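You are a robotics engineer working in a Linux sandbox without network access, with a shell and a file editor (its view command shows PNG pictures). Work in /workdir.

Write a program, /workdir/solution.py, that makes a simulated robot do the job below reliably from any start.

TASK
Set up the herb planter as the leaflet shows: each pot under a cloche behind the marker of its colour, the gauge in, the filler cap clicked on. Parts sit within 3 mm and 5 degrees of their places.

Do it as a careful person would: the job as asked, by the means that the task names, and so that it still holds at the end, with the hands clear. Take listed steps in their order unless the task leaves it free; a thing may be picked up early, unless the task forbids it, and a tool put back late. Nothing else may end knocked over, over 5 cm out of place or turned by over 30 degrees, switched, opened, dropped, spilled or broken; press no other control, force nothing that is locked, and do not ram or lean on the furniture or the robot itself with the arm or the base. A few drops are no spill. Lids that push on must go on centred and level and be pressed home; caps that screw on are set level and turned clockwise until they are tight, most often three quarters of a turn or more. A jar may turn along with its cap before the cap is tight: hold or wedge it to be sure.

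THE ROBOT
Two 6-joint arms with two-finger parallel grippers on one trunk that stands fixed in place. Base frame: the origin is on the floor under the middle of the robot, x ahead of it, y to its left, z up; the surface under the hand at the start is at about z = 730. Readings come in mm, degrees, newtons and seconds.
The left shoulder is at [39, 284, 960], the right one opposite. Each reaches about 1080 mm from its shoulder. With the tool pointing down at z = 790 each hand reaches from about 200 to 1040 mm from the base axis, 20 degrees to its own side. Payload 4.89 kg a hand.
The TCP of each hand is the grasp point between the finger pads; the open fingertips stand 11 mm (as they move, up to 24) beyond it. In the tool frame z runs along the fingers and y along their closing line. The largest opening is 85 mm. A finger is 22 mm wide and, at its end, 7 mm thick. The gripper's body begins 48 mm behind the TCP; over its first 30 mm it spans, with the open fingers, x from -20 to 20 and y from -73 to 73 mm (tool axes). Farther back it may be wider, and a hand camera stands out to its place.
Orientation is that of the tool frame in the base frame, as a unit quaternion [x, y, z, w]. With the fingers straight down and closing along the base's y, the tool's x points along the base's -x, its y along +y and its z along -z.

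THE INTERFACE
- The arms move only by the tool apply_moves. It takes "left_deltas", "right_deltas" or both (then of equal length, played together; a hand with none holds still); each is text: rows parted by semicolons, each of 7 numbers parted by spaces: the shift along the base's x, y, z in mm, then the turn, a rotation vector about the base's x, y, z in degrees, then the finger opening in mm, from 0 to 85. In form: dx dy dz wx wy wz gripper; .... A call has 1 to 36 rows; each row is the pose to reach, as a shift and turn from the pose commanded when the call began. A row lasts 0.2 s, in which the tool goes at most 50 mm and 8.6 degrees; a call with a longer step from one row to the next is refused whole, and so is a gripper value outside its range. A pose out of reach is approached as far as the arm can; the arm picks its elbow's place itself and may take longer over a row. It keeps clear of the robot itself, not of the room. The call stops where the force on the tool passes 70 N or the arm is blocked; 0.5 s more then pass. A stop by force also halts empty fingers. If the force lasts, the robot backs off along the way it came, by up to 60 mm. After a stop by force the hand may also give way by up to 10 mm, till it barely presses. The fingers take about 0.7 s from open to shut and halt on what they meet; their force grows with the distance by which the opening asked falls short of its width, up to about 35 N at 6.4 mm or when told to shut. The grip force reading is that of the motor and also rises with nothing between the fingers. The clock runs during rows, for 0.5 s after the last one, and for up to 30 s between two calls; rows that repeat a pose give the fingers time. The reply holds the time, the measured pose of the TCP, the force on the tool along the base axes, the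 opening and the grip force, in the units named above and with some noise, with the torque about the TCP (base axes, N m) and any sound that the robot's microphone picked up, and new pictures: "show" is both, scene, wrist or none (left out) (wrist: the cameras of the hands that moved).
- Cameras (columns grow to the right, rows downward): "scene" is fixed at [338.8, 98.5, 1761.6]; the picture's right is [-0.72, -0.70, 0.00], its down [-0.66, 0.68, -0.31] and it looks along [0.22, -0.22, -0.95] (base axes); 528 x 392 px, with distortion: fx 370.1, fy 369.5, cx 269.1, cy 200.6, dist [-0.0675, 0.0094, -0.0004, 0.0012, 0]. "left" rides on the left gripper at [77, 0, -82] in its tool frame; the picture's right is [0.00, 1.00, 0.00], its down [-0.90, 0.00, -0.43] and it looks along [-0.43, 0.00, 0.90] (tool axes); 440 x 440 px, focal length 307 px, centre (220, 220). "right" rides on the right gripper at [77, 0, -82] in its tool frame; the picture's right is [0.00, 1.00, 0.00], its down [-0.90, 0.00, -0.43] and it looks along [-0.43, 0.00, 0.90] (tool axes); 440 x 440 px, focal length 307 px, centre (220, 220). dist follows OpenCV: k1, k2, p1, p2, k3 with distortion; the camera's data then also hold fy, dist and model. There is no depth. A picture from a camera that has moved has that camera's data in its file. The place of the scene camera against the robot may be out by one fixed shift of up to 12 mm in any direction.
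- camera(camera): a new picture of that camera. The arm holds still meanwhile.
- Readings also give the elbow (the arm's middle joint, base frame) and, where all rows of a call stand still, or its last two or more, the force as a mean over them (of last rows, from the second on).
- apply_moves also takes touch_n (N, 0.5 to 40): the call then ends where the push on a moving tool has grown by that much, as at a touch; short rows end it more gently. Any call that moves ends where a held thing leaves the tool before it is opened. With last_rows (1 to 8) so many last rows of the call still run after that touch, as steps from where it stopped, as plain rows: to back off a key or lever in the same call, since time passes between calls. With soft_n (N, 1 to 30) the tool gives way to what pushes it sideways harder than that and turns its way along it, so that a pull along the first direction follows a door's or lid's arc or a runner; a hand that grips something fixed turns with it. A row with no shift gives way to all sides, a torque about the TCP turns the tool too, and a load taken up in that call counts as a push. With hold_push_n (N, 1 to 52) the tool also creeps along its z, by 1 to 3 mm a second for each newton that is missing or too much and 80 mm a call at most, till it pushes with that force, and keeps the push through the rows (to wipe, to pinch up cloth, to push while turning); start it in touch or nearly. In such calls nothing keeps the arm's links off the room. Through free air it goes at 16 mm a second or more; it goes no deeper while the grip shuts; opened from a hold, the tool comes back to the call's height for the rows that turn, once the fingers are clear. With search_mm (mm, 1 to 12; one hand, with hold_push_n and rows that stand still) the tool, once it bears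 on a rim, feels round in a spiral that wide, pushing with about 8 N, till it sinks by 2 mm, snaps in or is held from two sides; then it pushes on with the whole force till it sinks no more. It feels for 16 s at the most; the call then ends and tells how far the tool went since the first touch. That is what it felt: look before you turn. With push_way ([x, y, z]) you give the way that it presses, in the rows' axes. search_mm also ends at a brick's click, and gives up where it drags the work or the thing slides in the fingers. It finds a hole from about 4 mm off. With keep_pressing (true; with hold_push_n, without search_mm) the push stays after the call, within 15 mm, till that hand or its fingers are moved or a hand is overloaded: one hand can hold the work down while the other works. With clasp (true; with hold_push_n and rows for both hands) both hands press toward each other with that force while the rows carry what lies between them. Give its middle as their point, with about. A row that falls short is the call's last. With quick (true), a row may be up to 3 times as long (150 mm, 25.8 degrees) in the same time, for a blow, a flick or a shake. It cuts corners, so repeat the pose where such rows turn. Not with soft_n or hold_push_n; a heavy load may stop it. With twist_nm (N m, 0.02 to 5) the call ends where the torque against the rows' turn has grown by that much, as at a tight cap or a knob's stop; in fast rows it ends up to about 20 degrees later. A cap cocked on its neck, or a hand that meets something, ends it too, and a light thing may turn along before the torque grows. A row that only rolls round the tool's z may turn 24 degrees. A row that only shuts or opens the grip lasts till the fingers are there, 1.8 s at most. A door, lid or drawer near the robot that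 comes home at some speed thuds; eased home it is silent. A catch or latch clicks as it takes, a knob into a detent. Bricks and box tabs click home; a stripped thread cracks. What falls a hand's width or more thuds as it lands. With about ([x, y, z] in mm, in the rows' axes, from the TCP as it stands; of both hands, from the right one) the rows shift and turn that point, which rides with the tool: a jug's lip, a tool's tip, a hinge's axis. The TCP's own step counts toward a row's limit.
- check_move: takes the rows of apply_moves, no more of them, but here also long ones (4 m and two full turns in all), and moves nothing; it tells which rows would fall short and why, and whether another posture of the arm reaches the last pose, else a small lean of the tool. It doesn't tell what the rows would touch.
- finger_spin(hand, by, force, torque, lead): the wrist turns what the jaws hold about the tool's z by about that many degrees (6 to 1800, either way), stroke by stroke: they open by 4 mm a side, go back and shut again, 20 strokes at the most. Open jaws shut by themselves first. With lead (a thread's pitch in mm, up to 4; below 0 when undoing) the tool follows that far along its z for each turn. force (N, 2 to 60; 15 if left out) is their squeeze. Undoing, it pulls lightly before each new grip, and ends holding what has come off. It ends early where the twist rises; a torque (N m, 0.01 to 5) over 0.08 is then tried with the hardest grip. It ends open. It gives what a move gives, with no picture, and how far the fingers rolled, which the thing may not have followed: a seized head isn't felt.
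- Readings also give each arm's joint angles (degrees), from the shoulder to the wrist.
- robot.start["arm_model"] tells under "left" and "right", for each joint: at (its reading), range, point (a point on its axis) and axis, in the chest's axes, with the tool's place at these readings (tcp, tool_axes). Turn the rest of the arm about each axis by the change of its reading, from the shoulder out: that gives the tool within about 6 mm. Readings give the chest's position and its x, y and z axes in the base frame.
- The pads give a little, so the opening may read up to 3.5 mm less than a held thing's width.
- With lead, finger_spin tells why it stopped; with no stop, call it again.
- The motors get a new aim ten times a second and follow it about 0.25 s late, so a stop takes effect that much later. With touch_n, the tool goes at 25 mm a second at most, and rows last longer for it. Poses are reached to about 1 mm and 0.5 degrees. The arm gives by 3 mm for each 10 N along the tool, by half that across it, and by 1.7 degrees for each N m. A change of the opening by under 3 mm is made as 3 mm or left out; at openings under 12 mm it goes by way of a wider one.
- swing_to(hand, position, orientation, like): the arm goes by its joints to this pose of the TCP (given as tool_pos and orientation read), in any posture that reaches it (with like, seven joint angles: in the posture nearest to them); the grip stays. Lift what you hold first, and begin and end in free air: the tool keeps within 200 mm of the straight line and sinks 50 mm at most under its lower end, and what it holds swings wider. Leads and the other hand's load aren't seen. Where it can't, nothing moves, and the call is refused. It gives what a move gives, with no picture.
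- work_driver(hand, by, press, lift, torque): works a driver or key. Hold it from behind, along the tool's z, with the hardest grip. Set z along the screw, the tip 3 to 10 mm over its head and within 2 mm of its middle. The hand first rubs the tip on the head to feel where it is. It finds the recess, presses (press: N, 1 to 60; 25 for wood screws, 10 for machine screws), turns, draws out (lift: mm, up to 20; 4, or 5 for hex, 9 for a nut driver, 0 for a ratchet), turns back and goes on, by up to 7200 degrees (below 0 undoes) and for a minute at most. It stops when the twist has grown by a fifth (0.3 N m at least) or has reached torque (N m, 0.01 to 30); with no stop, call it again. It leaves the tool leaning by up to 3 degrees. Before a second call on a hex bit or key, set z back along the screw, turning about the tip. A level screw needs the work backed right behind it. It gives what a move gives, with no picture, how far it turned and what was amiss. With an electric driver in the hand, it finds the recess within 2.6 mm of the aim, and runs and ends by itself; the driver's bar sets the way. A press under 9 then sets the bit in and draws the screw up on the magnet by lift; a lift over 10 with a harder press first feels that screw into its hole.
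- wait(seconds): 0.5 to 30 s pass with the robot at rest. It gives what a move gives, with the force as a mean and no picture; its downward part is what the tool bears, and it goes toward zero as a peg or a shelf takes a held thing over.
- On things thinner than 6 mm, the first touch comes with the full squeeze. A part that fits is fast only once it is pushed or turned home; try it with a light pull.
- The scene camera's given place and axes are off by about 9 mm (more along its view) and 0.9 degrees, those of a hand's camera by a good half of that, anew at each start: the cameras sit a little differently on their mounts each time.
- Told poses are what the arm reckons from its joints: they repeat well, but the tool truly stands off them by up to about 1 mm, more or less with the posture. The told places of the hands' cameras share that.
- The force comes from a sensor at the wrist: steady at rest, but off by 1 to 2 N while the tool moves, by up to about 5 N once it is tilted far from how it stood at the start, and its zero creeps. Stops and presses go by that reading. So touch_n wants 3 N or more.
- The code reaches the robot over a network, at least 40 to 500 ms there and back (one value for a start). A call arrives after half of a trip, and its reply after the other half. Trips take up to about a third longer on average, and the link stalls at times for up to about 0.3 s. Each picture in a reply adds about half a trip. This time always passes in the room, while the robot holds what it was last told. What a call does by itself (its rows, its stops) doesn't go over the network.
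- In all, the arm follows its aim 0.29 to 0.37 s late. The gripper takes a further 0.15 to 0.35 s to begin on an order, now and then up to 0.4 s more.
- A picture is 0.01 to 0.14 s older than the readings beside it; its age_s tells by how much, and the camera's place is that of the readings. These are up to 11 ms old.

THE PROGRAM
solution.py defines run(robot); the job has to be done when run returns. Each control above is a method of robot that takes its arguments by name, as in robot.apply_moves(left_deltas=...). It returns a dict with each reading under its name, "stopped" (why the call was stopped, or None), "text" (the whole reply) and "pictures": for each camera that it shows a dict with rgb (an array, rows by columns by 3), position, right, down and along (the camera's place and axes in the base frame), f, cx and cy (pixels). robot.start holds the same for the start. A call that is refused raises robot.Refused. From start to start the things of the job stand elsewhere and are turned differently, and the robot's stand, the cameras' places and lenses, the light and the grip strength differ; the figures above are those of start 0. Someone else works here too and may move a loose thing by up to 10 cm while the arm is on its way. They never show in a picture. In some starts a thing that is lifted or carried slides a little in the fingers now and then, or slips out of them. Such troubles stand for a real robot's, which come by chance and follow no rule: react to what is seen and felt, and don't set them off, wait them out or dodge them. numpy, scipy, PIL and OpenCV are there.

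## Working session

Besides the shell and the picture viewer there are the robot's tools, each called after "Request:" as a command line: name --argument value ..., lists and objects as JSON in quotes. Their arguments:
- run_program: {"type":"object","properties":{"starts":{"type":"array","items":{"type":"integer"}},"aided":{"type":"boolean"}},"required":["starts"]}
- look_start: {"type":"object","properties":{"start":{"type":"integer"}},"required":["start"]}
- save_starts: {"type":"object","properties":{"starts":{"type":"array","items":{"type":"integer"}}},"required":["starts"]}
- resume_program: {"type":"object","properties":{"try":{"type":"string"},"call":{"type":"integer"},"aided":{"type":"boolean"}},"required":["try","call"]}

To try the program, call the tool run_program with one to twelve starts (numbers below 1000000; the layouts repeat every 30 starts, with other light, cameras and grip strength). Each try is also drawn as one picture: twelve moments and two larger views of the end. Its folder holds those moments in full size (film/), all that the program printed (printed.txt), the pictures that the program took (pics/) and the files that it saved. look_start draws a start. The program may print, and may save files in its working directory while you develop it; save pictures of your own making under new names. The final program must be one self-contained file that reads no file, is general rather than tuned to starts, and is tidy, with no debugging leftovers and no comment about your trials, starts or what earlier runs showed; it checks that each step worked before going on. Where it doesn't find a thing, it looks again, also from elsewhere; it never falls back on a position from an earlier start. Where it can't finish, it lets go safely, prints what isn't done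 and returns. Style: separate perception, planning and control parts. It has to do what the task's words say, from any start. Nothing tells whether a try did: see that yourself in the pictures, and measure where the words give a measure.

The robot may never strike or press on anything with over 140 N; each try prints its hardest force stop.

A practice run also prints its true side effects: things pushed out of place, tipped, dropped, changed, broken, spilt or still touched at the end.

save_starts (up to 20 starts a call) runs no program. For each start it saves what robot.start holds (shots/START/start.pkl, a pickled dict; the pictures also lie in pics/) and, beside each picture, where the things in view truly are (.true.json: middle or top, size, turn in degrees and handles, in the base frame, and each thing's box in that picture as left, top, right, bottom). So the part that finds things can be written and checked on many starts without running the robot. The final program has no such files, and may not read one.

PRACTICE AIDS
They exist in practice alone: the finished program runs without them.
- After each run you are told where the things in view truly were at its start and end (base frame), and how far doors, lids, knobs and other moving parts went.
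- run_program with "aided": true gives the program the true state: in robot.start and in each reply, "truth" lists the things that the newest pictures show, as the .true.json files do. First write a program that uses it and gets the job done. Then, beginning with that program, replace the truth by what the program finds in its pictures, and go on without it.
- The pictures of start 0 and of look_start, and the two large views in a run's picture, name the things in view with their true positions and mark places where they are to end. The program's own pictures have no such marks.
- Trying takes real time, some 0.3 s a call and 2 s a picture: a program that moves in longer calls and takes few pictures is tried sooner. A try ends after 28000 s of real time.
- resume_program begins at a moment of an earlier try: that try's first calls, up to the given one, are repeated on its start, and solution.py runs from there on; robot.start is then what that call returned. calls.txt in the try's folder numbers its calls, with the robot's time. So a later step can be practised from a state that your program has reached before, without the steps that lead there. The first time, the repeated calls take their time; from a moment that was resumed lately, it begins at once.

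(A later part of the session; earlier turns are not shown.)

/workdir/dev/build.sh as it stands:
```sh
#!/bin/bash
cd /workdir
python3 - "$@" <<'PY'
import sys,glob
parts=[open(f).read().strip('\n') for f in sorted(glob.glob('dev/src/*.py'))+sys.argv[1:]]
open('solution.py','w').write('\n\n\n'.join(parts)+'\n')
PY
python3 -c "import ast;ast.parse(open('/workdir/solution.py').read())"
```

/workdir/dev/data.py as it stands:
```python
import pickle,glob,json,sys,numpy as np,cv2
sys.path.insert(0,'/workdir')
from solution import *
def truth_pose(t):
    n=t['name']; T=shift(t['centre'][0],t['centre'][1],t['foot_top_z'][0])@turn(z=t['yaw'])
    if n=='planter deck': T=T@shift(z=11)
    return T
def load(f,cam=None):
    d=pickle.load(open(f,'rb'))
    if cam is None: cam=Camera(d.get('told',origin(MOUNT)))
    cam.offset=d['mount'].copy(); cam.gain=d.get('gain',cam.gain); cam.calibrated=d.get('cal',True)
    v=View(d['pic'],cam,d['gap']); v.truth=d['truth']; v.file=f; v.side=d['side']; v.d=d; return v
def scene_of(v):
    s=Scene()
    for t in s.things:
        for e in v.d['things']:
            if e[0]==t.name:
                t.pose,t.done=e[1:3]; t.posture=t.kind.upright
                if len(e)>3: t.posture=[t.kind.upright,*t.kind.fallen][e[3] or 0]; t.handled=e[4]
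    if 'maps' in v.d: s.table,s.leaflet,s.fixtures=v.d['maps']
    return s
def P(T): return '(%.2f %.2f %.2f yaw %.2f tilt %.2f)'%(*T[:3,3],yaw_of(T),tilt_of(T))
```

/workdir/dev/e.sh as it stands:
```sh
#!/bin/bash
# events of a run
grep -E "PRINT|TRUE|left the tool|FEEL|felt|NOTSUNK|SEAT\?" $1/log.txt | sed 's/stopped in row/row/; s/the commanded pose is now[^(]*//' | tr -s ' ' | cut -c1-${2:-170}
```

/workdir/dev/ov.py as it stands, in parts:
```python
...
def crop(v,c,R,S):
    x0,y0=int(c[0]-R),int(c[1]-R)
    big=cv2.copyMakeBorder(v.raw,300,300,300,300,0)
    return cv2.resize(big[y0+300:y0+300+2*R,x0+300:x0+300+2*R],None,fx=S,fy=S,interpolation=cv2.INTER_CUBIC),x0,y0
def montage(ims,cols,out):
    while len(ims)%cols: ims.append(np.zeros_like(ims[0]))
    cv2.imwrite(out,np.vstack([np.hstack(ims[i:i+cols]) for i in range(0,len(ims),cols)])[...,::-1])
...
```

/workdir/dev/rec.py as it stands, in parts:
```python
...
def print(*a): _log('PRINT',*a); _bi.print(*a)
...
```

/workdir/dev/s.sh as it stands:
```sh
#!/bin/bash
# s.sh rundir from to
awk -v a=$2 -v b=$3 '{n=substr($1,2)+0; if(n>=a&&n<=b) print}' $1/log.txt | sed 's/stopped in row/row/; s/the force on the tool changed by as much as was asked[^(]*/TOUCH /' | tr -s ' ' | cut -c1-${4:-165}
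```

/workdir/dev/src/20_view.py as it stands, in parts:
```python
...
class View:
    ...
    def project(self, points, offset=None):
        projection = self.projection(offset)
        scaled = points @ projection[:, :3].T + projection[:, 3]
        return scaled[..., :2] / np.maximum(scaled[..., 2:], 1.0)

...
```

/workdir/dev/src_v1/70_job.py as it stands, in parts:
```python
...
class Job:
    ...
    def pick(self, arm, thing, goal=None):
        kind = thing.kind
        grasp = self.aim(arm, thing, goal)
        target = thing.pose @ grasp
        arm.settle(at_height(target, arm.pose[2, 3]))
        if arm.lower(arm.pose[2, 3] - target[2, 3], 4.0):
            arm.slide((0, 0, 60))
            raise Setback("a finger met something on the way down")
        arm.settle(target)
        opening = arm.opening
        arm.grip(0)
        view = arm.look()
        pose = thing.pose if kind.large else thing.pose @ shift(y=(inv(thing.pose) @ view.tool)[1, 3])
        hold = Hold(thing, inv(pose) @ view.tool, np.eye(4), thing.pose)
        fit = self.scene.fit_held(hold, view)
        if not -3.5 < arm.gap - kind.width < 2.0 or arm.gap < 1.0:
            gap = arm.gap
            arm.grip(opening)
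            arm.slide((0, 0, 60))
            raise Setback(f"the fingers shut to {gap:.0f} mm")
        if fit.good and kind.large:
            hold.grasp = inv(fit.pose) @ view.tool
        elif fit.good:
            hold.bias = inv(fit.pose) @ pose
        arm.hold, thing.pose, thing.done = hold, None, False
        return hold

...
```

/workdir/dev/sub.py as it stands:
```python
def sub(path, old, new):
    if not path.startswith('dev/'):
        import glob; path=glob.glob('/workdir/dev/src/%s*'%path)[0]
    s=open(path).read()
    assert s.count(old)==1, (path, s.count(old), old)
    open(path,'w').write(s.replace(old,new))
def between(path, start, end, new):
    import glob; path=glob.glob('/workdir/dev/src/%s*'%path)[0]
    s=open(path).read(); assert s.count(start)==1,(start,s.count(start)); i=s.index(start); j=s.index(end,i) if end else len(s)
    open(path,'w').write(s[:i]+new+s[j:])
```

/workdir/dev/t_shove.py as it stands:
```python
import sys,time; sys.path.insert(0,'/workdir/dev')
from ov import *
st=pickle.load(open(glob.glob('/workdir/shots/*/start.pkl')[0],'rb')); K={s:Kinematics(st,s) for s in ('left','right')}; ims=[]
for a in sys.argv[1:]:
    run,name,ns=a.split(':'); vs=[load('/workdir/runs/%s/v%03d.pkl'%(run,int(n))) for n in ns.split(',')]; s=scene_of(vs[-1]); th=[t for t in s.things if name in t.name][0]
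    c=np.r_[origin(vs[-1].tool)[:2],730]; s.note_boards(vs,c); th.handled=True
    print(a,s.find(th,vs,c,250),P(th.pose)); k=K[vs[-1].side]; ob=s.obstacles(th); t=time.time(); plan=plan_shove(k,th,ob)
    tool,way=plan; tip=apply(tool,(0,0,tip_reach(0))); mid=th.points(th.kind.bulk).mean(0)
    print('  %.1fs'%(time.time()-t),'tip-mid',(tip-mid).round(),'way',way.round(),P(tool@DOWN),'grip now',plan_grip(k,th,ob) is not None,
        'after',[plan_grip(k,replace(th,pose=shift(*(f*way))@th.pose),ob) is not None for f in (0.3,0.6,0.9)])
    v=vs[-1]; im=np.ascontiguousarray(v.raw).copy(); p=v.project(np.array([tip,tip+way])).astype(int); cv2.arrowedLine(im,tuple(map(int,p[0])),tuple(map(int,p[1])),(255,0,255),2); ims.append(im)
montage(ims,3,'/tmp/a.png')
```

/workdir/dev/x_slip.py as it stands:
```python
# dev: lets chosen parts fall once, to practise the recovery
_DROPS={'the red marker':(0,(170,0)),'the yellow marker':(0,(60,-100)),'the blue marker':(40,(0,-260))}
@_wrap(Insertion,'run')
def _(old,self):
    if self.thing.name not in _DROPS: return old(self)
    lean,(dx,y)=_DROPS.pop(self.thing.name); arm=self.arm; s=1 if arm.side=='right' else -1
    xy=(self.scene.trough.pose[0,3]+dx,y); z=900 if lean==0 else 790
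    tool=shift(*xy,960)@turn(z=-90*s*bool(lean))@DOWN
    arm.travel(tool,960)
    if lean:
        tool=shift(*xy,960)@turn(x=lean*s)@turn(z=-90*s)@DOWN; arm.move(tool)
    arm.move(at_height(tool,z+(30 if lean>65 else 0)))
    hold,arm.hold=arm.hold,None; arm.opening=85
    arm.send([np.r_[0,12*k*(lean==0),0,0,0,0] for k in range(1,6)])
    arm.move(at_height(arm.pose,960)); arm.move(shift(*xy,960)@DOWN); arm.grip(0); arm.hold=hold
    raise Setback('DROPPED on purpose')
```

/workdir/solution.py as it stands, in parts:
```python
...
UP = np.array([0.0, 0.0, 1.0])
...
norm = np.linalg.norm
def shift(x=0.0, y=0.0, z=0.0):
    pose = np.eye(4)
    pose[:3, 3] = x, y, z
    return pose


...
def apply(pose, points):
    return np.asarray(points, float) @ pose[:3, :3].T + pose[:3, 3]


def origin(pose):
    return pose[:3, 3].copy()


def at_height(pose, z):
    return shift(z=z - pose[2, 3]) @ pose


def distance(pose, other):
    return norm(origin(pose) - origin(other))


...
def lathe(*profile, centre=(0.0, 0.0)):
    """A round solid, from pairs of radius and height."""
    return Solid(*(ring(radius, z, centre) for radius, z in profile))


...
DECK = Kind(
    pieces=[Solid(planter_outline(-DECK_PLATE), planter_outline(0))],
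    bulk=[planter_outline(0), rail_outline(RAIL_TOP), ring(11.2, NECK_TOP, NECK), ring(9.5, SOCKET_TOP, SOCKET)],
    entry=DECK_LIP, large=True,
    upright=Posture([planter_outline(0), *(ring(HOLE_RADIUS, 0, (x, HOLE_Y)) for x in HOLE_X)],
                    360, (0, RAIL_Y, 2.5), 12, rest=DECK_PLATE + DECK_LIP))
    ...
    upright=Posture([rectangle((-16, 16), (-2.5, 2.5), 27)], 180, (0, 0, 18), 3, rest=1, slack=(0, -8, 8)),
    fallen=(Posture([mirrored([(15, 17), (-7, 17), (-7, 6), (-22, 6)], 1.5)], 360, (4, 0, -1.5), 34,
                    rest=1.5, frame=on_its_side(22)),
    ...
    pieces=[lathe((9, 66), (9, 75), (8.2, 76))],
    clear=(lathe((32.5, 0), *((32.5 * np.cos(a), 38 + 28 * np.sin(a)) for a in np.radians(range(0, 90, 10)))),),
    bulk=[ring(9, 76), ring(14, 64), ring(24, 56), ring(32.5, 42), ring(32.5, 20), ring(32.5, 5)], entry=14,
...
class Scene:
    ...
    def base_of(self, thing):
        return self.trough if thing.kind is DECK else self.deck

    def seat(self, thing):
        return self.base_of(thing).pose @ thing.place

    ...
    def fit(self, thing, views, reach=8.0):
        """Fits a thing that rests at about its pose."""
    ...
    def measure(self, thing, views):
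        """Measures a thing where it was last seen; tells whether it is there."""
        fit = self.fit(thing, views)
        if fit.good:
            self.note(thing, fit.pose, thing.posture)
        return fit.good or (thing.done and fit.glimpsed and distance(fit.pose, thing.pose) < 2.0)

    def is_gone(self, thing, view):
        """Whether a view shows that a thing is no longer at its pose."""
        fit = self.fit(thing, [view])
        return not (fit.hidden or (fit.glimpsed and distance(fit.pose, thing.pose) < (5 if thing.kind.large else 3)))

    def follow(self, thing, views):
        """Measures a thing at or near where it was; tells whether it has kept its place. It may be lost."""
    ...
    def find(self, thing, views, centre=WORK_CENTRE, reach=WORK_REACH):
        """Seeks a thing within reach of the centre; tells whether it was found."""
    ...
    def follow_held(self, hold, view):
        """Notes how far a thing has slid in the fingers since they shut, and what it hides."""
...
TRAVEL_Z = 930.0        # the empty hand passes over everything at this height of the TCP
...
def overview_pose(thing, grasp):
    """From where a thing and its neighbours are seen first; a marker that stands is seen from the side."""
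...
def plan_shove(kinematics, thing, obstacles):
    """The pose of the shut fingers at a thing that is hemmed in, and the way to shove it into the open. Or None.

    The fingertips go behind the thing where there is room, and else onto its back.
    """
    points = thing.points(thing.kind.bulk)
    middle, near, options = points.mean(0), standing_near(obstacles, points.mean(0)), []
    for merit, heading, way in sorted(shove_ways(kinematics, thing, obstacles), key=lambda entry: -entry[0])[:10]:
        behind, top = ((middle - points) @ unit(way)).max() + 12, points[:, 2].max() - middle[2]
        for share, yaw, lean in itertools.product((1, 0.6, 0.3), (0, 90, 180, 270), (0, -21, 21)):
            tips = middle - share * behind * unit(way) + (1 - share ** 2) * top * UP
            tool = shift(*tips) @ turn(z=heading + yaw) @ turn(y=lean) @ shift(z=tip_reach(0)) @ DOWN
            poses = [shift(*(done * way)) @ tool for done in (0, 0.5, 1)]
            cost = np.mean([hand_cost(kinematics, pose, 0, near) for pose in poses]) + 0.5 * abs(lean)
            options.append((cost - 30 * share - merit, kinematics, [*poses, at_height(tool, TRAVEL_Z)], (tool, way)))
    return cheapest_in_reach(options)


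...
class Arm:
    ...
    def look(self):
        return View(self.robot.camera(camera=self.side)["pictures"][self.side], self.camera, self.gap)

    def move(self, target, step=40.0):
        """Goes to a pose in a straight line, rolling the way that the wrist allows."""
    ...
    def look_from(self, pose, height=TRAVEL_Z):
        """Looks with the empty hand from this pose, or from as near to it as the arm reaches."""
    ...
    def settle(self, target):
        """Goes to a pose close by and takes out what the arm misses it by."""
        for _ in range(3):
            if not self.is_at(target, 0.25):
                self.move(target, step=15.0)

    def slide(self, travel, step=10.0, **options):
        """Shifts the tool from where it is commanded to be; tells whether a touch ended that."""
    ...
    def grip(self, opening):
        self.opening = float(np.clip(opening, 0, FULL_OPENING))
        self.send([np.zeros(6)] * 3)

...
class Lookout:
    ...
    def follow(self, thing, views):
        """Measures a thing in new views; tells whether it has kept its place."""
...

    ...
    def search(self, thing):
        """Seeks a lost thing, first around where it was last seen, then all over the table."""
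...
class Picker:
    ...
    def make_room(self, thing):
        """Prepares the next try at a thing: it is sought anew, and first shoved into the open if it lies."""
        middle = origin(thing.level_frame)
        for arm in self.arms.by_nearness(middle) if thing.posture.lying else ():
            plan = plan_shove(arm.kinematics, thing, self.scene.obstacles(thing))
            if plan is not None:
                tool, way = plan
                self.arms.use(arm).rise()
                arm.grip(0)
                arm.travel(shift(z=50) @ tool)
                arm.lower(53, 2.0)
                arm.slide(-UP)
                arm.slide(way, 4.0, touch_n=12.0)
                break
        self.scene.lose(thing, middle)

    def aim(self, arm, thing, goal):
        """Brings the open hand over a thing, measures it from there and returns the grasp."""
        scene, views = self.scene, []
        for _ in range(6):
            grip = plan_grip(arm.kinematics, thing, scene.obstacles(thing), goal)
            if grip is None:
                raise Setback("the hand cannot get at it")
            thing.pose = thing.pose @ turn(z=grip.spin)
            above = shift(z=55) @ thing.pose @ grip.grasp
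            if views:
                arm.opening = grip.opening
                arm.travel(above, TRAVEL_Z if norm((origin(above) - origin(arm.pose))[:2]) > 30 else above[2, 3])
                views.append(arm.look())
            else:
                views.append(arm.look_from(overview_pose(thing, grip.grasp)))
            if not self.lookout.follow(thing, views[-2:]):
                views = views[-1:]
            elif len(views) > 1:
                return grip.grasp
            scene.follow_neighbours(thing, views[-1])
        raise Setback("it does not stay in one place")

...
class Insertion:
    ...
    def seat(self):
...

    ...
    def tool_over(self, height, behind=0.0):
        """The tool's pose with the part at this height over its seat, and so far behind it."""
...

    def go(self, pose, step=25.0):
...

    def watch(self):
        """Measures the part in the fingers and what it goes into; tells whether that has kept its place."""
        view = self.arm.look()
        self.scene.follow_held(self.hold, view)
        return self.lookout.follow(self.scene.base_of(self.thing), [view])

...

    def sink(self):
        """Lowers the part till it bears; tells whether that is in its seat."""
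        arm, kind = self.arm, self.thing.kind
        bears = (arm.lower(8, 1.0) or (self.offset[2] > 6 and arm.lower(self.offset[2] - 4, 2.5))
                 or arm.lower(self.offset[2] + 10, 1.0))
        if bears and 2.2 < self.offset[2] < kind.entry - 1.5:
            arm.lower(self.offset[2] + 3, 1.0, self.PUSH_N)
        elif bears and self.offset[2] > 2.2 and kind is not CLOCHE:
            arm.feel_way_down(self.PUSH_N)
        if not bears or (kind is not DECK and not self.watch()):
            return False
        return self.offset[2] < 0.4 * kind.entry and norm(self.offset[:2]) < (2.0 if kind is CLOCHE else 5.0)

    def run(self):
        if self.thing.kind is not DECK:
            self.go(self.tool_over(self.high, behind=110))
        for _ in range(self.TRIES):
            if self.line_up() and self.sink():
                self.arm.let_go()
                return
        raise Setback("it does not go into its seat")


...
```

```bash
cd /workdir && python3 - <<'E'
import sys; sys.path.insert(0,'dev')
from sub import *
sub('10','''lathe((32.5, 0), *((32.5 * np.cos(a), 38 + 28 * np.sin(a)) for a in np.radians(range(0, 90, 10))))''',
 '''lathe((32, 0), *((32 * np.cos(arc), 35 + 26.5 * np.sin(arc)) for arc in np.radians(range(0, 90, 10))))''')
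sub('10','360, (4, 0, -1.5), 34,','360, (4, 0, -2.1), 34,')
sub('30','''        return fit.good or (thing.done and fit.glimpsed and distance(fit.pose, thing.pose) < 2.0)''',
'''        return fit.good or ((thing.done or thing.fallen) and fit.glimpsed and distance(fit.pose, thing.pose) < 2.5)''')
sub('68','''                views.append(arm.look())
            else:
                views.append(arm.look_from(overview_pose(thing, grip.grasp)))
''','''                view = arm.look()
                views = [view] if scene.is_gone(thing, view) else [*views, view]
            else:
                views = [arm.look_from(overview_pose(thing, grip.grasp))]
''')
between('68','''    def watch(self):''','''    def sink(self):''','''    def watch(self, seat_shows=True):
        """Measures the part in the fingers and what it goes into; tells whether that has kept its place."""
        view = self.arm.look()
        self.scene.follow_held(self.hold, view)
        return not seat_shows or self.lookout.follow(self.scene.base_of(self.thing), [view])

    def line_up(self):
        """Brings the part to just over its seat; tells whether it is there. A large part hides its seat."""
        arm, kind = self.arm, self.thing.kind
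        self.go(self.tool_over(self.high + 40, behind=115) @ shift(x=-90) if kind.large else self.tool_over(self.high))
        if not self.watch():
            return False
        self.go(self.tool_over(self.high))
        arm.move(self.tool_over(kind.entry + 9), 15.0)
        if not self.watch(seat_shows=not kind.large):
            return False
        arm.settle(self.tool_over(kind.entry + 3))
        return True

''')
sub('68','''        if not bears or (kind is not DECK and not self.watch()):''','''        if not bears or not self.watch(seat_shows=not kind.large):''')
sub('68','''        if self.thing.kind is not DECK:
            self.go(self.tool_over(self.high, behind=110))''','''        if not self.thing.kind.large:
            self.go(self.tool_over(self.high, behind=110))''')
sub('68','''                tool, way = plan
''','''                tool, way, on_top = plan
''')
sub('68','''                arm.slide(-UP)
''','''                arm.slide(-UP if on_top else 0.7 * UP)
''')
sub('50','''    """The pose of the shut fingers at a thing that is hemmed in, and the way to shove it into the open. Or None.

    The fingertips go behind the thing where there is room, and else onto its back.
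    """''','''    """How the shut fingers shove a thing into the open: from behind it where there is room, and else from on top.

    Gives the tool's first pose, the way and whether the fingertips are on top; or None.
    """''')
sub('50','''            options.append((cost - 30 * share - merit, kinematics, [*poses, at_height(tool, TRAVEL_Z)], (tool, way)))
''','''            poses.append(at_height(tool, TRAVEL_Z))
            options.append((cost - 30 * share - merit, kinematics, poses, (tool, way, share < 1)))
''')
E
sed -i 's/tool,way=plan;/tool,way,_=plan;/' dev/t_shove.py; dev/build.sh; sed -n '/    def aim/,/    def reach_down/p' solution.py
cat > /tmp/t.py <<'E'
import sys,re; sys.path.insert(0,'/workdir/dev')
from ov import *
for f in sorted(glob.glob('/workdir/runs/0[12]*/log.txt')):
    seen=set()
    for l in open(f):
        m=re.search(r'SEAT\? (cloche \d) \[(\d+), (\d+)\]',l)
        if not m: continue
        vs=[load('%s/v%03d.pkl'%(f[:-8],int(n))) for n in m.groups()[1:]]
        if 'maps' not in vs[-1].d or not vs[0].truth: continue
        s=scene_of(vs[-1]); th=[t for t in s.things if t.name==m[1]][0]; th.handled=True; th.pose=None; th.done=False
        c=np.r_[origin(vs[-1].tool)[:2],730]
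        key=(m[1],)+tuple((c/15).round())
        if key in seen: continue
        seen.add(key)
        ok=s.find(th,vs,c,250); tr=[t for v in vs for t in v.truth if t['name']=='cloche']
        if ok:
            mid=apply(th.pose,(0,0,38)); t=min(tr,key=lambda t:norm(mid-t['centre'])); print(f[14:-8],m[2],'p%d'%th.fallen,(mid-t['centre']).round(1),t['tilt'])
        else: print(f[14:-8],m[2],'none',[(t['centre'],t['tilt']) for t in tr if t['tilt']>20][:1])
E
python3 /tmp/t.py
```

```text
    def aim(self, arm, thing, goal):
        """Brings the open hand over a thing, measures it from there and returns the grasp."""
        scene, views = self.scene, []
        for _ in range(6):
            grip = plan_grip(arm.kinematics, thing, scene.obstacles(thing), goal)
            if grip is None:
                raise Setback("the hand cannot get at it")
            thing.pose = thing.pose @ turn(z=grip.spin)
            above = shift(z=55) @ thing.pose @ grip.grasp
            if views:
                arm.opening = grip.opening
                arm.travel(above, TRAVEL_Z if norm((origin(above) - origin(arm.pose))[:2]) > 30 else above[2, 3])
                view = arm.look()
                views = [view] if scene.is_gone(thing, view) else [*views, view]
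            else:
                views = [arm.look_from(overview_pose(thing, grip.grasp))]
            if not self.lookout.follow(thing, views[-2:]):
                views = views[-1:]
            elif len(views) > 1:
                return grip.grasp
            scene.follow_neighbours(thing, views[-1])
        raise Setback("it does not stay in one place")

    def reach_down(self, arm, thing, target):
021_start27 107 none [([624.0, -77.0, 758.0], 123)]
021_start27 109 p1 [2.7 0.1 1. ] 123
021_start27 132 p0 [-0.  -0.2 -0. ] 0
021_start30 120 p1 [ 0.  -0.3 -0. ] 124
021_start30 125 p1 [ 0.1 -0.9 -0. ] 124
021_start34 132 p0 [-0.1  0.6 -0. ] 0
023_start19 125 p1 [ 0.1 -0.7 -0. ] 124
023_start19 130 p1 [-0.4 -0.3 -0. ] 124
023_start19 133 p1 [-0.4 -1.2 -0. ] 124
023_start19 136 p1 [-0.3 -1.1 -0. ] 124
023_start48 119 p1 [  4.1  -7.4 -10. ] 124
023_start48 121 none [([747.0, -528.0, 769.0], 124)]
023_start48 135 p1 [ 0.6 -0.   1. ] 123
023_start54 134 p1 [-0.4  1.  -0. ] 124
023_start57 128 p0 [-0.8  0.8 -0. ] 0
```

```bash
cd /workdir && python3 - <<'E'
s=open('dev/x_slip.py').read()
import re
s=re.sub(r"_DROPS=\{.*\}\n","_DROPS={'the filler cap':(40,(90,0)),'the red pot':(0,(100,-30)),'the yellow pot':(60,(0,-280)),'the red marker':(0,(200,0)),'the yellow marker':(0,(75,-100)),'the gauge':(0,(85,-30)),'cloche 1':(0,(120,0)),'cloche 3':(40,(0,-280))}\n",s,1)
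open('dev/x_slip.py','w').write(s)
E
dev/build.sh dev/rec.py dev/x_slip.py; grep -n "^_DROPS" solution.py
```

```text
2266:_DROPS={'the filler cap':(40,(90,0)),'the red pot':(0,(100,-30)),'the yellow pot':(60,(0,-280)),'the red marker':(0,(200,0)),'the yellow marker':(0,(75,-100)),'the gauge':(0,(85,-30)),'cloche 1':(0,(120,0)),'cloche 3':(40,(0,-280))}<stdin>:3: DeprecationWarning: 'count' is passed as positional argument
```

Request:
run_program --starts '[50,52,55,57]' --aided true

```text
start 50: the program ran to its end; ended at 2798 s after 1293 calls; force stops 0; side effects: none; picture: runs/024_start50/film.png
truly, at the start (base frame, mm): planter trough middle [577.0, -283.0, 759.0], turned -11.0 degrees; planter deck middle [695.0, 0.0, 753.0], turned 0.0 degrees; red basil pot middle [786.0, -493.0, 768.0], turned -91.0 degrees; red basil marker middle [623.0, 122.0, 759.0], turned 0.0 degrees; cloche middle [594.0, -600.0, 778.0], turned -91.0 degrees; yellow chives pot middle [596.0, -490.0, 768.0], turned -91.0 degrees; yellow chives marker middle [668.0, 122.0, 759.0], turned 0.0 degrees; cloche middle [689.0, -601.0, 778.0], turned -91.0 degrees; blue parsley pot middle [687.0, -465.0, 768.0], turned -23.0 degrees; blue parsley marker middle [578.0, 122.0, 759.0], turned 0.0 degrees; cloche middle [784.0, -603.0, 778.0], turned -91.0 degrees; water gauge middle [735.0, 122.0, 783.0], turned -90.0 degrees; filler cap middle [805.0, 122.0, 748.0], turned -90.0 degrees; leaflet middle [959.0, -247.0, 863.0], turned -90.0 degrees; herb pot board middle [690.0, -546.0, 735.0], turned -91.0 degrees; planter deck board middle [695.0, 50.0, 750.0], turned -90.0 degrees
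truly, at the end (base frame, mm): planter trough middle [403.0, -18.0, 759.0], turned -87.0 degrees; planter deck middle [404.0, -17.0, 794.0], turned -87.0 degrees; red basil pot middle [408.0, 76.0, 778.0], turned 165.0 degrees; red basil marker middle [357.0, 72.0, 811.0], turned -87.0 degrees; cloche middle [411.0, -1.0, 830.0], turned -23.0 degrees; yellow chives pot middle [412.0, 0.0, 778.0], turned 26.0 degrees; yellow chives marker middle [361.0, -3.0, 811.0], turned 93.0 degrees; cloche middle [417.0, -77.0, 830.0], turned -46.0 degrees; blue parsley pot middle [417.0, -77.0, 778.0], turned 25.0 degrees; blue parsley marker middle [365.0, -80.0, 811.0], turned -87.0 degrees; cloche middle [495.0, 18.0, 762.0], turned -89.0 degrees; water gauge middle [390.0, -135.0, 788.0], turned -34.0 degrees; filler cap middle [432.0, -133.0, 801.0], turned -87.0 degrees; herb pot board middle [690.0, -546.0, 735.0], turned -91.0 degrees
the filler cap: DROPPED on purpose
the filler cap: it slipped out of the fingers
the red pot: DROPPED on purpose
the red pot: it slipped out of the fingers
the red pot: no hand can get at it
the red pot: no hand can get at it
the yellow pot: DROPPED on purpose
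the yellow pot: it slipped out of the fingers
the red marker: it slipped out of the fingers
the red marker: DROPPED on purpose
the red marker: it slipped out of the fingers
the yellow marker: DROPPED on purpose
the yellow marker: it slipped out of the fingers
the yellow marker: no hand can get at it
the gauge: DROPPED on purpose
the gauge: it slipped out of the fingers
cloche 1: it slipped out of the fingers
cloche 1: DROPPED on purpose
cloche 1: it slipped out of the fingers
cloche 1: it does not go into its seat
cloche 1: it does not go into its seat
cloche 1: cloche 1 is nowhere to be seen
cloche 1: cloche 1 is nowhere to be seen
cloche 3: DROPPED on purpose
cloche 3: it slipped out of the fingers
cloche 1: cloche 1 is nowhere to be seen
cloche 1: cloche 1 is nowhere to be seen
cloche 1: cloche 1 is nowhere to be seen
cloche 1: no hand can get at it
cloche 1: cloche 1 is nowhere to be seen
cloche 1: no hand can get at it
Not done: cloche 1 is not in its place.

start 52: the program ran to its end; ended at 2144 s after 1047 calls; force stops 0; side effects: none; picture: runs/024_start52/film.png
truly, at the start (base frame, mm): planter trough middle [727.0, -253.0, 759.0], turned -128.0 degrees; planter deck middle [795.0, 0.0, 753.0], turned 0.0 degrees; red basil pot middle [909.0, -491.0, 768.0], turned 95.0 degrees; red basil marker middle [723.0, 122.0, 759.0], turned 0.0 degrees; cloche middle [700.0, -605.0, 778.0], turned -90.0 degrees; yellow chives pot middle [700.0, -495.0, 768.0], turned -90.0 degrees; yellow chives marker middle [768.0, 122.0, 759.0], turned 0.0 degrees; cloche middle [795.0, -605.0, 778.0], turned -90.0 degrees; blue parsley pot middle [795.0, -495.0, 768.0], turned -90.0 degrees; blue parsley marker middle [678.0, 122.0, 759.0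], turned 0.0 degrees; cloche middle [890.0, -605.0, 778.0], turned -90.0 degrees; water gauge middle [835.0, 122.0, 783.0], turned -90.0 degrees; filler cap middle [905.0, 122.0, 748.0], turned -90.0 degrees; herb pot board middle [795.0, -550.0, 735.0], turned -90.0 degrees
truly, at the end (base frame, mm): planter trough middle [484.0, -16.0, 759.0], turned -86.0 degrees; planter deck middle [483.0, -16.0, 794.0], turned -86.0 degrees; red basil pot middle [488.0, 76.0, 778.0], turned -61.0 degrees; red basil marker middle [436.0, 73.0, 811.0], turned 94.0 degrees; cloche middle [488.0, 76.0, 830.0], turned -120.0 degrees; yellow chives pot middle [493.0, 0.0, 778.0], turned -130.0 degrees; yellow chives marker middle [440.0, -4.0, 811.0], turned 93.0 degrees; cloche middle [493.0, 0.0, 830.0], turned -26.0 degrees; blue parsley pot middle [498.0, -76.0, 778.0], turned -41.0 degrees; blue parsley marker middle [445.0, -79.0, 811.0], turned -86.0 degrees; cloche middle [498.0, -76.0, 830.0], turned -33.0 degrees; water gauge middle [471.0, -135.0, 788.0], turned 23.0 degrees; filler cap middle [513.0, -132.0, 801.0], turned -102.0 degrees
the filler cap: DROPPED on purpose
the filler cap: it slipped out of the fingers
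the red pot: DROPPED on purpose
the red pot: it slipped out of the fingers
the yellow pot: DROPPED on purpose
the yellow pot: it slipped out of the fingers
the red marker: DROPPED on purpose
the red marker: it slipped out of the fingers
the yellow marker: DROPPED on purpose
the yellow marker: it slipped out of the fingers
the yellow marker: the hand cannot get at it
the yellow marker: no hand can get at it
the yellow marker: the hand cannot get at it
the yellow marker: no hand can get at it
the yellow marker: the hand cannot get at it
the gauge: DROPPED on purpose
the gauge: it slipped out of the fingers
the gauge: no hand can get at it
the gauge: no hand can get at it
the gauge: no hand can get at it
the gauge: no hand can get at it
the yellow marker: no hand can get at it
the yellow marker: the hand cannot get at it
the yellow marker: no hand can get at it
the yellow marker: the hand cannot get at it
the yellow marker: no hand can get at it
the yellow marker: no hand can get at it
the yellow marker: it stood on its edge and was pushed flat
cloche 1: DROPPED on purpose
cloche 1: it slipped out of the fingers
cloche 3: DROPPED on purpose
cloche 3: it slipped out of the fingers
The planter is set up.

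start 55: the program ran to its end; ended at 2131 s after 1019 calls; force stops 0; side effects: none; picture: runs/024_start55/film.png
truly, at the start (base frame, mm): planter trough middle [644.0, -164.0, 759.0], turned 154.0 degrees; planter deck middle [745.0, 50.0, 753.0], turned 0.0 degrees; red basil pot middle [856.0, -455.0, 768.0], turned 20.0 degrees; red basil marker middle [673.0, 172.0, 759.0], turned 0.0 degrees; cloche middle [650.0, -555.0, 778.0], turned -90.0 degrees; yellow chives pot middle [650.0, -445.0, 768.0], turned -90.0 degrees; yellow chives marker middle [718.0, 172.0, 759.0], turned 0.0 degrees; cloche middle [745.0, -555.0, 778.0], turned -90.0 degrees; blue parsley pot middle [736.0, -455.0, 768.0], turned 131.0 degrees; blue parsley marker middle [628.0, 172.0, 759.0], turned 0.0 degrees; cloche middle [840.0, -555.0, 778.0], turned -90.0 degrees; water gauge middle [785.0, 172.0, 783.0], turned -90.0 degrees; filler cap middle [843.0, 170.0, 748.0], turned 109.0 degrees; planter deck board middle [745.0, 100.0, 750.0], turned -90.0 degrees
truly, at the end (base frame, mm): planter trough middle [435.0, -16.0, 759.0], turned 94.0 degrees; planter deck middle [435.0, -17.0, 794.0], turned -86.0 degrees; red basil pot middle [440.0, 75.0, 778.0], turned 135.0 degrees; red basil marker middle [388.0, 72.0, 811.0], turned 93.0 degrees; cloche middle [440.0, 75.0, 830.0], turned -120.0 degrees; yellow chives pot middle [445.0, -1.0, 778.0], turned 39.0 degrees; yellow chives marker middle [393.0, -4.0, 811.0], turned 94.0 degrees; cloche middle [445.0, -1.0, 830.0], turned -27.0 degrees; blue parsley pot middle [450.0, -76.0, 778.0], turned -91.0 degrees; blue parsley marker middle [397.0, -79.0, 811.0], turned -86.0 degrees; cloche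 middle [450.0, -77.0, 830.0], turned -45.0 degrees; water gauge middle [423.0, -135.0, 788.0], turned -15.0 degrees; filler cap middle [465.0, -133.0, 801.0], turned 125.0 degrees; herb pot board middle [745.0, -500.0, 735.0], turned -90.0 degrees
the filler cap: DROPPED on purpose
the filler cap: it slipped out of the fingers
the filler cap: it does not sit in its seat
the red pot: DROPPED on purpose
the red pot: it slipped out of the fingers
the red pot: no hand can get at it
the yellow pot: DROPPED on purpose
the yellow pot: it slipped out of the fingers
the red marker: DROPPED on purpose
the red marker: it slipped out of the fingers
the yellow marker: DROPPED on purpose
the yellow marker: it slipped out of the fingers
the gauge: DROPPED on purpose
the gauge: it slipped out of the fingers
the gauge: no hand can get at it
cloche 1: DROPPED on purpose
cloche 1: it slipped out of the fingers
cloche 3: DROPPED on purpose
cloche 3: it slipped out of the fingers
The planter is set up.

start 57: the program ran to its end; ended at 1986 s after 1071 calls; force stops 0; side effects: none; picture: runs/024_start57/film.png
truly, at the start (base frame, mm): planter trough middle [762.0, -223.0, 759.0], turned -162.0 degrees; planter deck middle [795.0, 0.0, 753.0], turned 0.0 degrees; red basil pot middle [878.0, -516.0, 768.0], turned 41.0 degrees; red basil marker middle [723.0, 122.0, 759.0], turned 0.0 degrees; cloche middle [699.0, -598.0, 778.0], turned -91.0 degrees; yellow chives pot middle [701.0, -488.0, 768.0], turned -91.0 degrees; yellow chives marker middle [768.0, 122.0, 759.0], turned 0.0 degrees; cloche middle [794.0, -599.0, 778.0], turned -91.0 degrees; blue parsley pot middle [796.0, -489.0, 768.0], turned -91.0 degrees; blue parsley marker middle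 [678.0, 122.0, 759.0], turned 0.0 degrees; cloche middle [889.0, -600.0, 778.0], turned -91.0 degrees; water gauge middle [835.0, 122.0, 783.0], turned -90.0 degrees; filler cap middle [905.0, 122.0, 748.0], turned -90.0 degrees; planter deck board middle [795.0, 50.0, 750.0], turned -90.0 degrees; herb pot board middle [795.0, -544.0, 735.0], turned -91.0 degrees
truly, at the end (base frame, mm): planter trough middle [483.0, -15.0, 759.0], turned -86.0 degrees; planter deck middle [483.0, -15.0, 794.0], turned -86.0 degrees; red basil pot middle [485.0, 77.0, 778.0], turned -74.0 degrees; red basil marker middle [434.0, 74.0, 811.0], turned 94.0 degrees; cloche middle [486.0, 77.0, 830.0], turned -32.0 degrees; yellow chives pot middle [491.0, 1.0, 778.0], turned 29.0 degrees; yellow chives marker middle [440.0, -3.0, 811.0], turned 94.0 degrees; cloche middle [497.0, -74.0, 830.0], turned -142.0 degrees; blue parsley pot middle [497.0, -74.0, 778.0], turned -26.0 degrees; blue parsley marker middle [445.0, -78.0, 811.0], turned -85.0 degrees; cloche middle [490.0, 1.0, 830.0], turned -28.0 degrees; water gauge middle [472.0, -133.0, 788.0], turned 135.0 degrees; filler cap middle [513.0, -130.0, 801.0], turned -84.0 degrees
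the filler cap: DROPPED on purpose
the filler cap: it slipped out of the fingers
the red pot: DROPPED on purpose
the red pot: it slipped out of the fingers
the yellow pot: DROPPED on purpose
the yellow pot: it slipped out of the fingers
the blue pot: it slipped out of the fingers
the blue pot: it slipped out of the fingers
the blue pot: it slipped out of the fingers
the red marker: DROPPED on purpose
the red marker: it slipped out of the fingers
the yellow marker: DROPPED on purpose
the yellow marker: it slipped out of the fingers
the yellow marker: the fingers shut to 0 mm
the gauge: DROPPED on purpose
the gauge: it slipped out of the fingers
the gauge: no hand can get at it
cloche 1: DROPPED on purpose
cloche 1: it slipped out of the fingers
cloche 3: DROPPED on purpose
cloche 3: it slipped out of the fingers
The planter is set up.
```

```bash
cd /workdir; grep -nE "cloche 1|TRUE cloche" runs/024_start50/log.txt | grep -vE "fit cloche 1 p0.*(0\.[0-4][0-9]/|1.00/)|fit cloche 1 p1.*0\.[0-4][0-9]/" | sed 's/stopped in row/row/' | tr -s ' ' | cut -c1-165 | head -60
```

```text
692:[744 1578s] ===== cloche 1 install
702:[759 1606s] bias cloche 1 change [0.2 0. 0.1] [-0. -0. -0.] 1.00/30/0.1 GRASP err [ 0.1 0.4 -0.6] tilt 0
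704:[760 1608s] PRINT cloche 1: it slipped out of the fingers
707:[767 1622s] SEAT? cloche 1 [165, 166] [-0. 0. -0.] [-0. 0. 0.] 0.00/0/8.0 err [-186.2 674.6 52. ]
727:[781 1648s] bias cloche 1 change [ 0.1 -0. -0.1] [-0. -0. 0.] 0.97/28/0.2 GRASP err [-0.6 0.6 -0.1] tilt 0
728:[790 1669s] PRINT cloche 1: DROPPED on purpose
729:[791 1670s] PRINT cloche 1: it slipped out of the fingers
731:[797 1686s] TRUE cloche [486.0, 8.0, 779.0] yaw -90.0 tilt 49
733:[799 1691s] SEAT? cloche 1 [171, 172] [ 4. -3.1 1. ] [ 0. 0. -0.] 0.19/7/0.5 err [-81.1 62.5 52. ] ttilt 49
734:[799 1691s] fit cloche 1 p0 [172, 171] (462.6 10.6 730.0 yaw 0.0 tilt 0.0) 0.64/63/0.2 err [-23.4 2.6 -11. ] ttilt 49
735:[799 1691s] fit cloche 1 p0 [172, 171] (462.6 10.6 730.0 yaw 0.0 tilt 0.0) 0.64/63/0.2 err [-23.4 2.6 -11. ] ttilt 49
741:[801 1699s] fit cloche 1 p0 [173] (460.6 11.4 730.0 yaw 0.0 tilt 0.0) 0.80/39/0.2 err [-25.4 3.4 -11. ] ttilt 49
743:[803 1704s] fit cloche 1 p0 [174] (461.0 11.6 730.0 yaw 0.0 tilt 0.0) 0.92/45/0.2 err [-25. 3.6 -11. ] ttilt 49
744:[803 1704s] fit cloche 1 p0 [173, 174] (460.9 11.5 730.0 yaw 0.0 tilt 0.0) 0.93/91/0.1 err [-25.1 3.5 -11. ] ttilt 49
748:[813 1719s] bias cloche 1 change [ 0.9 0.2 -0.3] [-0. 0. 0.] 0.21/7/0.2 GRASP err [-24.9 2.8 -10.9] ttilt 50 tilt 0
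750:[818 1730s] held cloche 1 change [0.1 0. 1.5] [-0. -0. 0.] 0.39/12/0.2 GRASP err [-17.2 18.4 -10.6] ttilt 49 tilt 0
753:[820 1732s] held cloche 1 change [0.1 0. 1.5] [-0. -0. 0.] 0.35/11/0.2 GRASP err [-16.7 18.3 -11. ] ttilt 49 tilt 0
755:[826 1745s] NOTSUNK cloche 1 [ 0.4 -0.2 -9.8] F [ 0.7 -0.6 3.6]
757:[828 1747s] held cloche 1 change [ 0.1 -0. 0.9] [0. 0. 0.] 0.76/22/0.2 GRASP err [-23.1 19.9 -17.7] ttilt 66 tilt 0
760:[830 1750s] held cloche 1 change [ 0.1 -0. 1. ] [0. 0. 0.] 0.83/24/0.2 GRASP err [-22.1 20.2 -17.8] ttilt 66 tilt 0
762:[836 1763s] NOTSUNK cloche 1 [ 0.7 0.6 -9.1] F [ 0.7 -0.6 1.3]
764:[838 1764s] held cloche 1 change [ 0.1 -0. 0.9] [0. 0. 0.] 0.79/23/0.2 GRASP err [-22.3 20.6 -17.5] ttilt 66 tilt 0
767:[840 1767s] held cloche 1 change [ 0.1 -0. 1. ] [0. 0. 0.] 0.76/22/0.2 GRASP err [-22.4 20.1 -17.8] ttilt 66 tilt 0
769:[846 1780s] NOTSUNK cloche 1 [ 0.1 0.5 -9.3] F [ 0.3 -0.6 2.1]
771:[848 1782s] held cloche 1 change [ 0.1 -0. 1. ] [0. 0. 0.] 0.79/23/0.2 GRASP err [-22.9 20.6 -17.3] ttilt 66 tilt 0
774:[850 1784s] held cloche 1 change [ 0.1 -0. 0.9] [ 0. 0. -0.] 0.83/24/0.2 GRASP err [-22.4 19.8 -18. ] ttilt 67 tilt 0
776:[856 1797s] NOTSUNK cloche 1 [ 0.4 -0.3 -9.6] F [ 0.3 -0.5 0.4]
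777:[856 1797s] PRINT cloche 1: it does not go into its seat
780:[869 1827s] TRUE cloche [491.0, 12.0, 778.0] yaw -84.0 tilt 54
782:[871 1832s] SEAT? cloche 1 [185, 186] [-1.6 0.7 -1.1] [ 0. -0. 0.] 0.21/21/0.3 err [-82. 63.5 50.9] ttilt 54
783:[871 1832s] fit cloche 1 p0 [185, 186] (464.0 12.5 730.0 yaw 0.0 tilt 0.0) 0.65/64/0.2 err [-27. 0.5 -10. ] ttilt 54
784:[871 1832s] fit cloche 1 p0 [185, 186] (464.1 12.5 730.0 yaw 0.0 tilt 0.0) 0.65/64/0.2 err [-26.9 0.5 -10. ] ttilt 54
792:[873 1841s] fit cloche 1 p0 [187] (464.2 12.4 730.0 yaw 0.0 tilt 0.0) 0.96/47/0.2 err [-26.8 0.4 -10. ] ttilt 54
794:[875 1845s] fit cloche 1 p0 [188] (464.2 12.4 730.0 yaw 0.0 tilt 0.0) 0.90/44/0.1 err [-26.8 0.4 -10. ] ttilt 54
795:[875 1845s] fit cloche 1 p0 [187, 188] (464.2 12.4 730.0 yaw 0.0 tilt 0.0) 0.92/90/0.1 err [-26.8 0.4 -10. ] ttilt 54
797:[883 1858s] fit cloche 1 p0 [189] (463.9 12.5 730.0 yaw 0.0 tilt 0.0) 0.57/28/0.1 err [-27.1 0.5 -10. ] ttilt 54
799:[885 1860s] bias cloche 1 change [-0.1 -0. -1.1] [ 0. -0. -0.] 0.76/22/0.2 GRASP err [-26.6 0.6 -9.9] ttilt 54 tilt 0
801:[890 1871s] held cloche 1 change [ 0.2 -0. -0.9] [ 0. -0. -0.] 0.86/25/0.1 GRASP err [-19.2 18.5 -10.7] ttilt 55 tilt 0
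804:[892 1873s] held cloche 1 change [ 0.2 -0. -0.8] [ 0. -0. -0.] 0.86/25/0.1 GRASP err [-19.3 18.8 -11.2] ttilt 54 tilt 0
806:[898 1886s] NOTSUNK cloche 1 [ 0.3 -0.1 -9.5] F [ 0.7 -0.5 2.2]
808:[900 1888s] held cloche 1 change [ 0.2 -0. 1.2] [ 0. -0. -0.] 0.61/17/0.1 GRASP err [-22.7 21. -14.9] ttilt 67 tilt 0
811:[902 1891s] held cloche 1 change [ 0.3 -0. 1.2] [ 0. -0. -0.] 0.64/18/0.1 GRASP err [-22.8 21.4 -15.5] ttilt 67 tilt 0
813:[908 1904s] NOTSUNK cloche 1 [ 1. 0.7 -8.8] F [ 0.7 -0.7 3.3]
815:[910 1906s] held cloche 1 change [ 0.2 -0. 1.5] [ 0. -0. -0.] 0.61/17/0.1 GRASP err [-22.6 20.8 -16.2] ttilt 69 tilt 0
818:[912 1908s] held cloche 1 change [ 0.3 -0. 1.4] [ 0. -0. 0.] 0.61/17/0.1 GRASP err [-23.1 21. -15.7] ttilt 69 tilt 0
820:[918 1921s] NOTSUNK cloche 1 [ 0.5 0.7 -8.7] F [ 0.8 -0.9 3. ]
822:[920 1923s] held cloche 1 change [ 0.2 -0. 1.5] [ 0. -0. -0.] 0.57/16/0.2 GRASP err [-22.9 21.2 -16.8] ttilt 69 tilt 0
825:[922 1925s] held cloche 1 change [ 0.3 -0. 1.4] [ 0. -0. 0.] 0.61/17/0.1 GRASP err [-23.2 21.9 -16.2] ttilt 69 tilt 0
827:[928 1939s] NOTSUNK cloche 1 [ 0.9 0.2 -9. ] F [ 0.5 -1. 3.1]
828:[928 1939s] PRINT cloche 1: it does not go into its seat
830:[941 1968s] TRUE cloche [495.0, 17.0, 762.0] yaw -89.0 tilt 99
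832:[943 1973s] SEAT? cloche 1 [199, 200] [-0.9 0.1 -2. ] [ 0. -0. 0.] 0.18/18/0.3 err [-86.6 58.6 66. ] ttilt 99
842:[947 1986s] SEAT? cloche 1 [201, 202] [-1.9 -1.6 -2.3] [ 0. -0. -0.] 0.14/14/0.3 err [-88.3 58.7 65.7] ttilt 99
865:[965 2019s] PRINT cloche 1: cloche 1 is nowhere to be seen
868:[970 2038s] SEAT? cloche 1 [211, 212] [-1.8 1.6 -1. ] [ 0. -0. 0.] 0.17/17/0.3 err [-85.2 58.7 67. ] ttilt 99
878:[974 2051s] SEAT? cloche 1 [213, 214] [-1.8 -0. -2.1] [-0. -0. -0.] 0.10/10/0.4 err [-86.9 58.7 65.9] ttilt 99
893:[991 2083s] PRINT cloche 1: cloche 1 is nowhere to be seen
899:[995 2095s] TRUE cloche [593.0, -535.0, 778.0] yaw -87.0 tilt 0
939:[1061 2217s] TRUE cloche [404.0, -258.0, 759.0] yaw 172.0 tilt 124
989:[1122 2337s] ===== cloche 1 install
```

```bash
cd /workdir && bash dev/e.sh runs/024_start52 120 | grep -E "yellow (chives )?marker|gauge" | grep -v SEAT | head -40
```

```text
[525 963s] PRINT the yellow marker: DROPPED on purpose
[526 964s] PRINT the yellow marker: it slipped out of the fingers
[533 980s] TRUE yellow chives marker [649.0, -82.0, 737.0] yaw -73.0 tilt 84
[539 1001s] PRINT the yellow marker: the hand cannot get at it
[540 1003s] PRINT the yellow marker: no hand can get at it
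[548 1043s] PRINT the yellow marker: the hand cannot get at it
[549 1045s] PRINT the yellow marker: no hand can get at it
[557 1081s] PRINT the yellow marker: the hand cannot get at it
[618 1178s] PRINT the gauge: DROPPED on purpose
[619 1179s] PRINT the gauge: it slipped out of the fingers
[626 1195s] TRUE water gauge [569.0, 14.0, 738.0] yaw -113.0 tilt 86
[635 1235s] PRINT the gauge: no hand can get at it
[639 1243s] TRUE water gauge [567.0, 5.0, 738.0] yaw -162.0 tilt 86
[647 1276s] PRINT the gauge: no hand can get at it
[651 1284s] TRUE water gauge [564.0, 20.0, 738.0] yaw -161.0 tilt 86
[659 1316s] PRINT the gauge: no hand can get at it
[663 1324s] TRUE water gauge [549.0, 35.0, 738.0] yaw -179.0 tilt 86
[672 1364s] PRINT the gauge: no hand can get at it
[675 1370s] TRUE water gauge [544.0, 209.0, 738.0] yaw -179.0 tilt 86
[732 1478s] PRINT the yellow marker: no hand can get at it
[740 1516s] PRINT the yellow marker: the hand cannot get at it
[741 1518s] PRINT the yellow marker: no hand can get at it
[749 1553s] PRINT the yellow marker: the hand cannot get at it
[750 1555s] PRINT the yellow marker: no hand can get at it
[754 1571s] PRINT the yellow marker: no hand can get at it
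[779 1654s] PRINT the yellow marker: it stood on its edge and was pushed flat
[782 1659s] TRUE yellow chives marker [648.0, -81.0, 731.0] yaw -74.0 tilt 90
```

```bash
cd /workdir && bash dev/s.sh runs/024_start50 943 947 150 | grep "fit cloche" | head -12; bash dev/s.sh runs/024_start52 533 540 150 | grep "fit the yellow m" | sort -t/ -k2 -n | tail -6; cat > /tmp/t.py <<'E'
import sys; sys.path.insert(0,'/workdir/dev')
from ov import *
import re
def lk(run,call):
    for l in open('/workdir/runs/%s/log.txt'%run):
        m=re.match(r'\[(\d+) \S+ look v(\d+)',l)
        if m and int(m[1])>=call: return load('/workdir/runs/%s/v%s.pkl'%(run,m[2]))
ims=[]
for run,call,p in [('024_start50',797,(486,8,779)),('024_start50',941,(495,17,762)),('024_start50',943,(495,17,762)),('024_start52',533,(649,-82,737)),('024_start52',535,(649,-82,737)),('024_start52',626,(569,14,738))]:
    v=lk(run,call); ims.append(crop(v,v.project(np.array(p,float)),100,2)[0])
montage(ims,3,'/tmp/a.png')
E
python3 /tmp/t.py
```

```text
[943 1973s] fit cloche 1 p0 [199, 200] (469.5 31.9 740.0 yaw 0.0 tilt 0.0) 0.12/12/0.5 err [-25.5 14.9 16. ] ttilt 99
[943 1973s] fit cloche 1 p0 [199, 200] (466.1 23.4 730.0 yaw -0.0 tilt 0.0) 0.28/27/0.3 err [-28.9 6.4 6. ] ttilt 99
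[943 1973s] fit cloche 1 p1 [200, 199] (522.1 10.6 790.2 yaw -94.0 tilt 124.0) 0.31/147/0.1 err [-4.3 -4.3 7. ] ttilt 99
[943 1973s] fit cloche 1 p1 [200, 199] (405.0 16.2 790.2 yaw 87.2 tilt 124.0) 0.26/84/0.2 err [-58.5 -2.4 7. ] ttilt 99
[943 1973s] fit cloche 1 p1 [200, 199] (529.5 18.2 780.2 yaw -82.7 tilt 124.0) 0.31/145/0.2 err [ 3.3 -2.8 -3. ] ttilt 99
[943 1973s] fit cloche 1 p1 [200, 199] (406.3 9.3 790.2 yaw 94.8 tilt 124.0) 0.24/83/0.2 err [-57.3 -5. 7. ] ttilt 99
[535 984s] fit the yellow marker p4 [115, 114] (674.8 116.8 777.0 yaw -0.2 tilt 180.0) 0.67/68/0.4 err [ 25.8 198.8 21.5] ttilt 84
[535 984s] fit the yellow marker p2 [115, 114] (650.4 -96.3 732.6 yaw 76.5 tilt 48.0) 0.39/69/0.4 err [ 4.7 -1. 8. ] ttilt 84
[535 984s] fit the yellow marker p4 [115, 114] (674.7 116.8 777.0 yaw -0.2 tilt 180.0) 0.61/72/0.3 err [ 25.7 198.8 21.5] ttilt 84
[537 999s] fit the yellow marker p1 [116] (629.9 -86.5 741.5 yaw 104.0 tilt 90.0) 0.81/79/0.2 err [-1.1 0. 4.5] ttilt 84
[535 984s] fit the yellow marker p1 [115, 114] (629.4 -86.0 741.5 yaw 101.6 tilt 90.0) 0.76/145/0.2 err [-1.5 -0.2 4.5] ttilt 84
[535 984s] fit the yellow marker p1 [115, 114] (629.4 -86.0 741.5 yaw 101.6 tilt 90.0) 0.76/145/0.2 err [-1.5 -0.2 4.5] ttilt 84
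```

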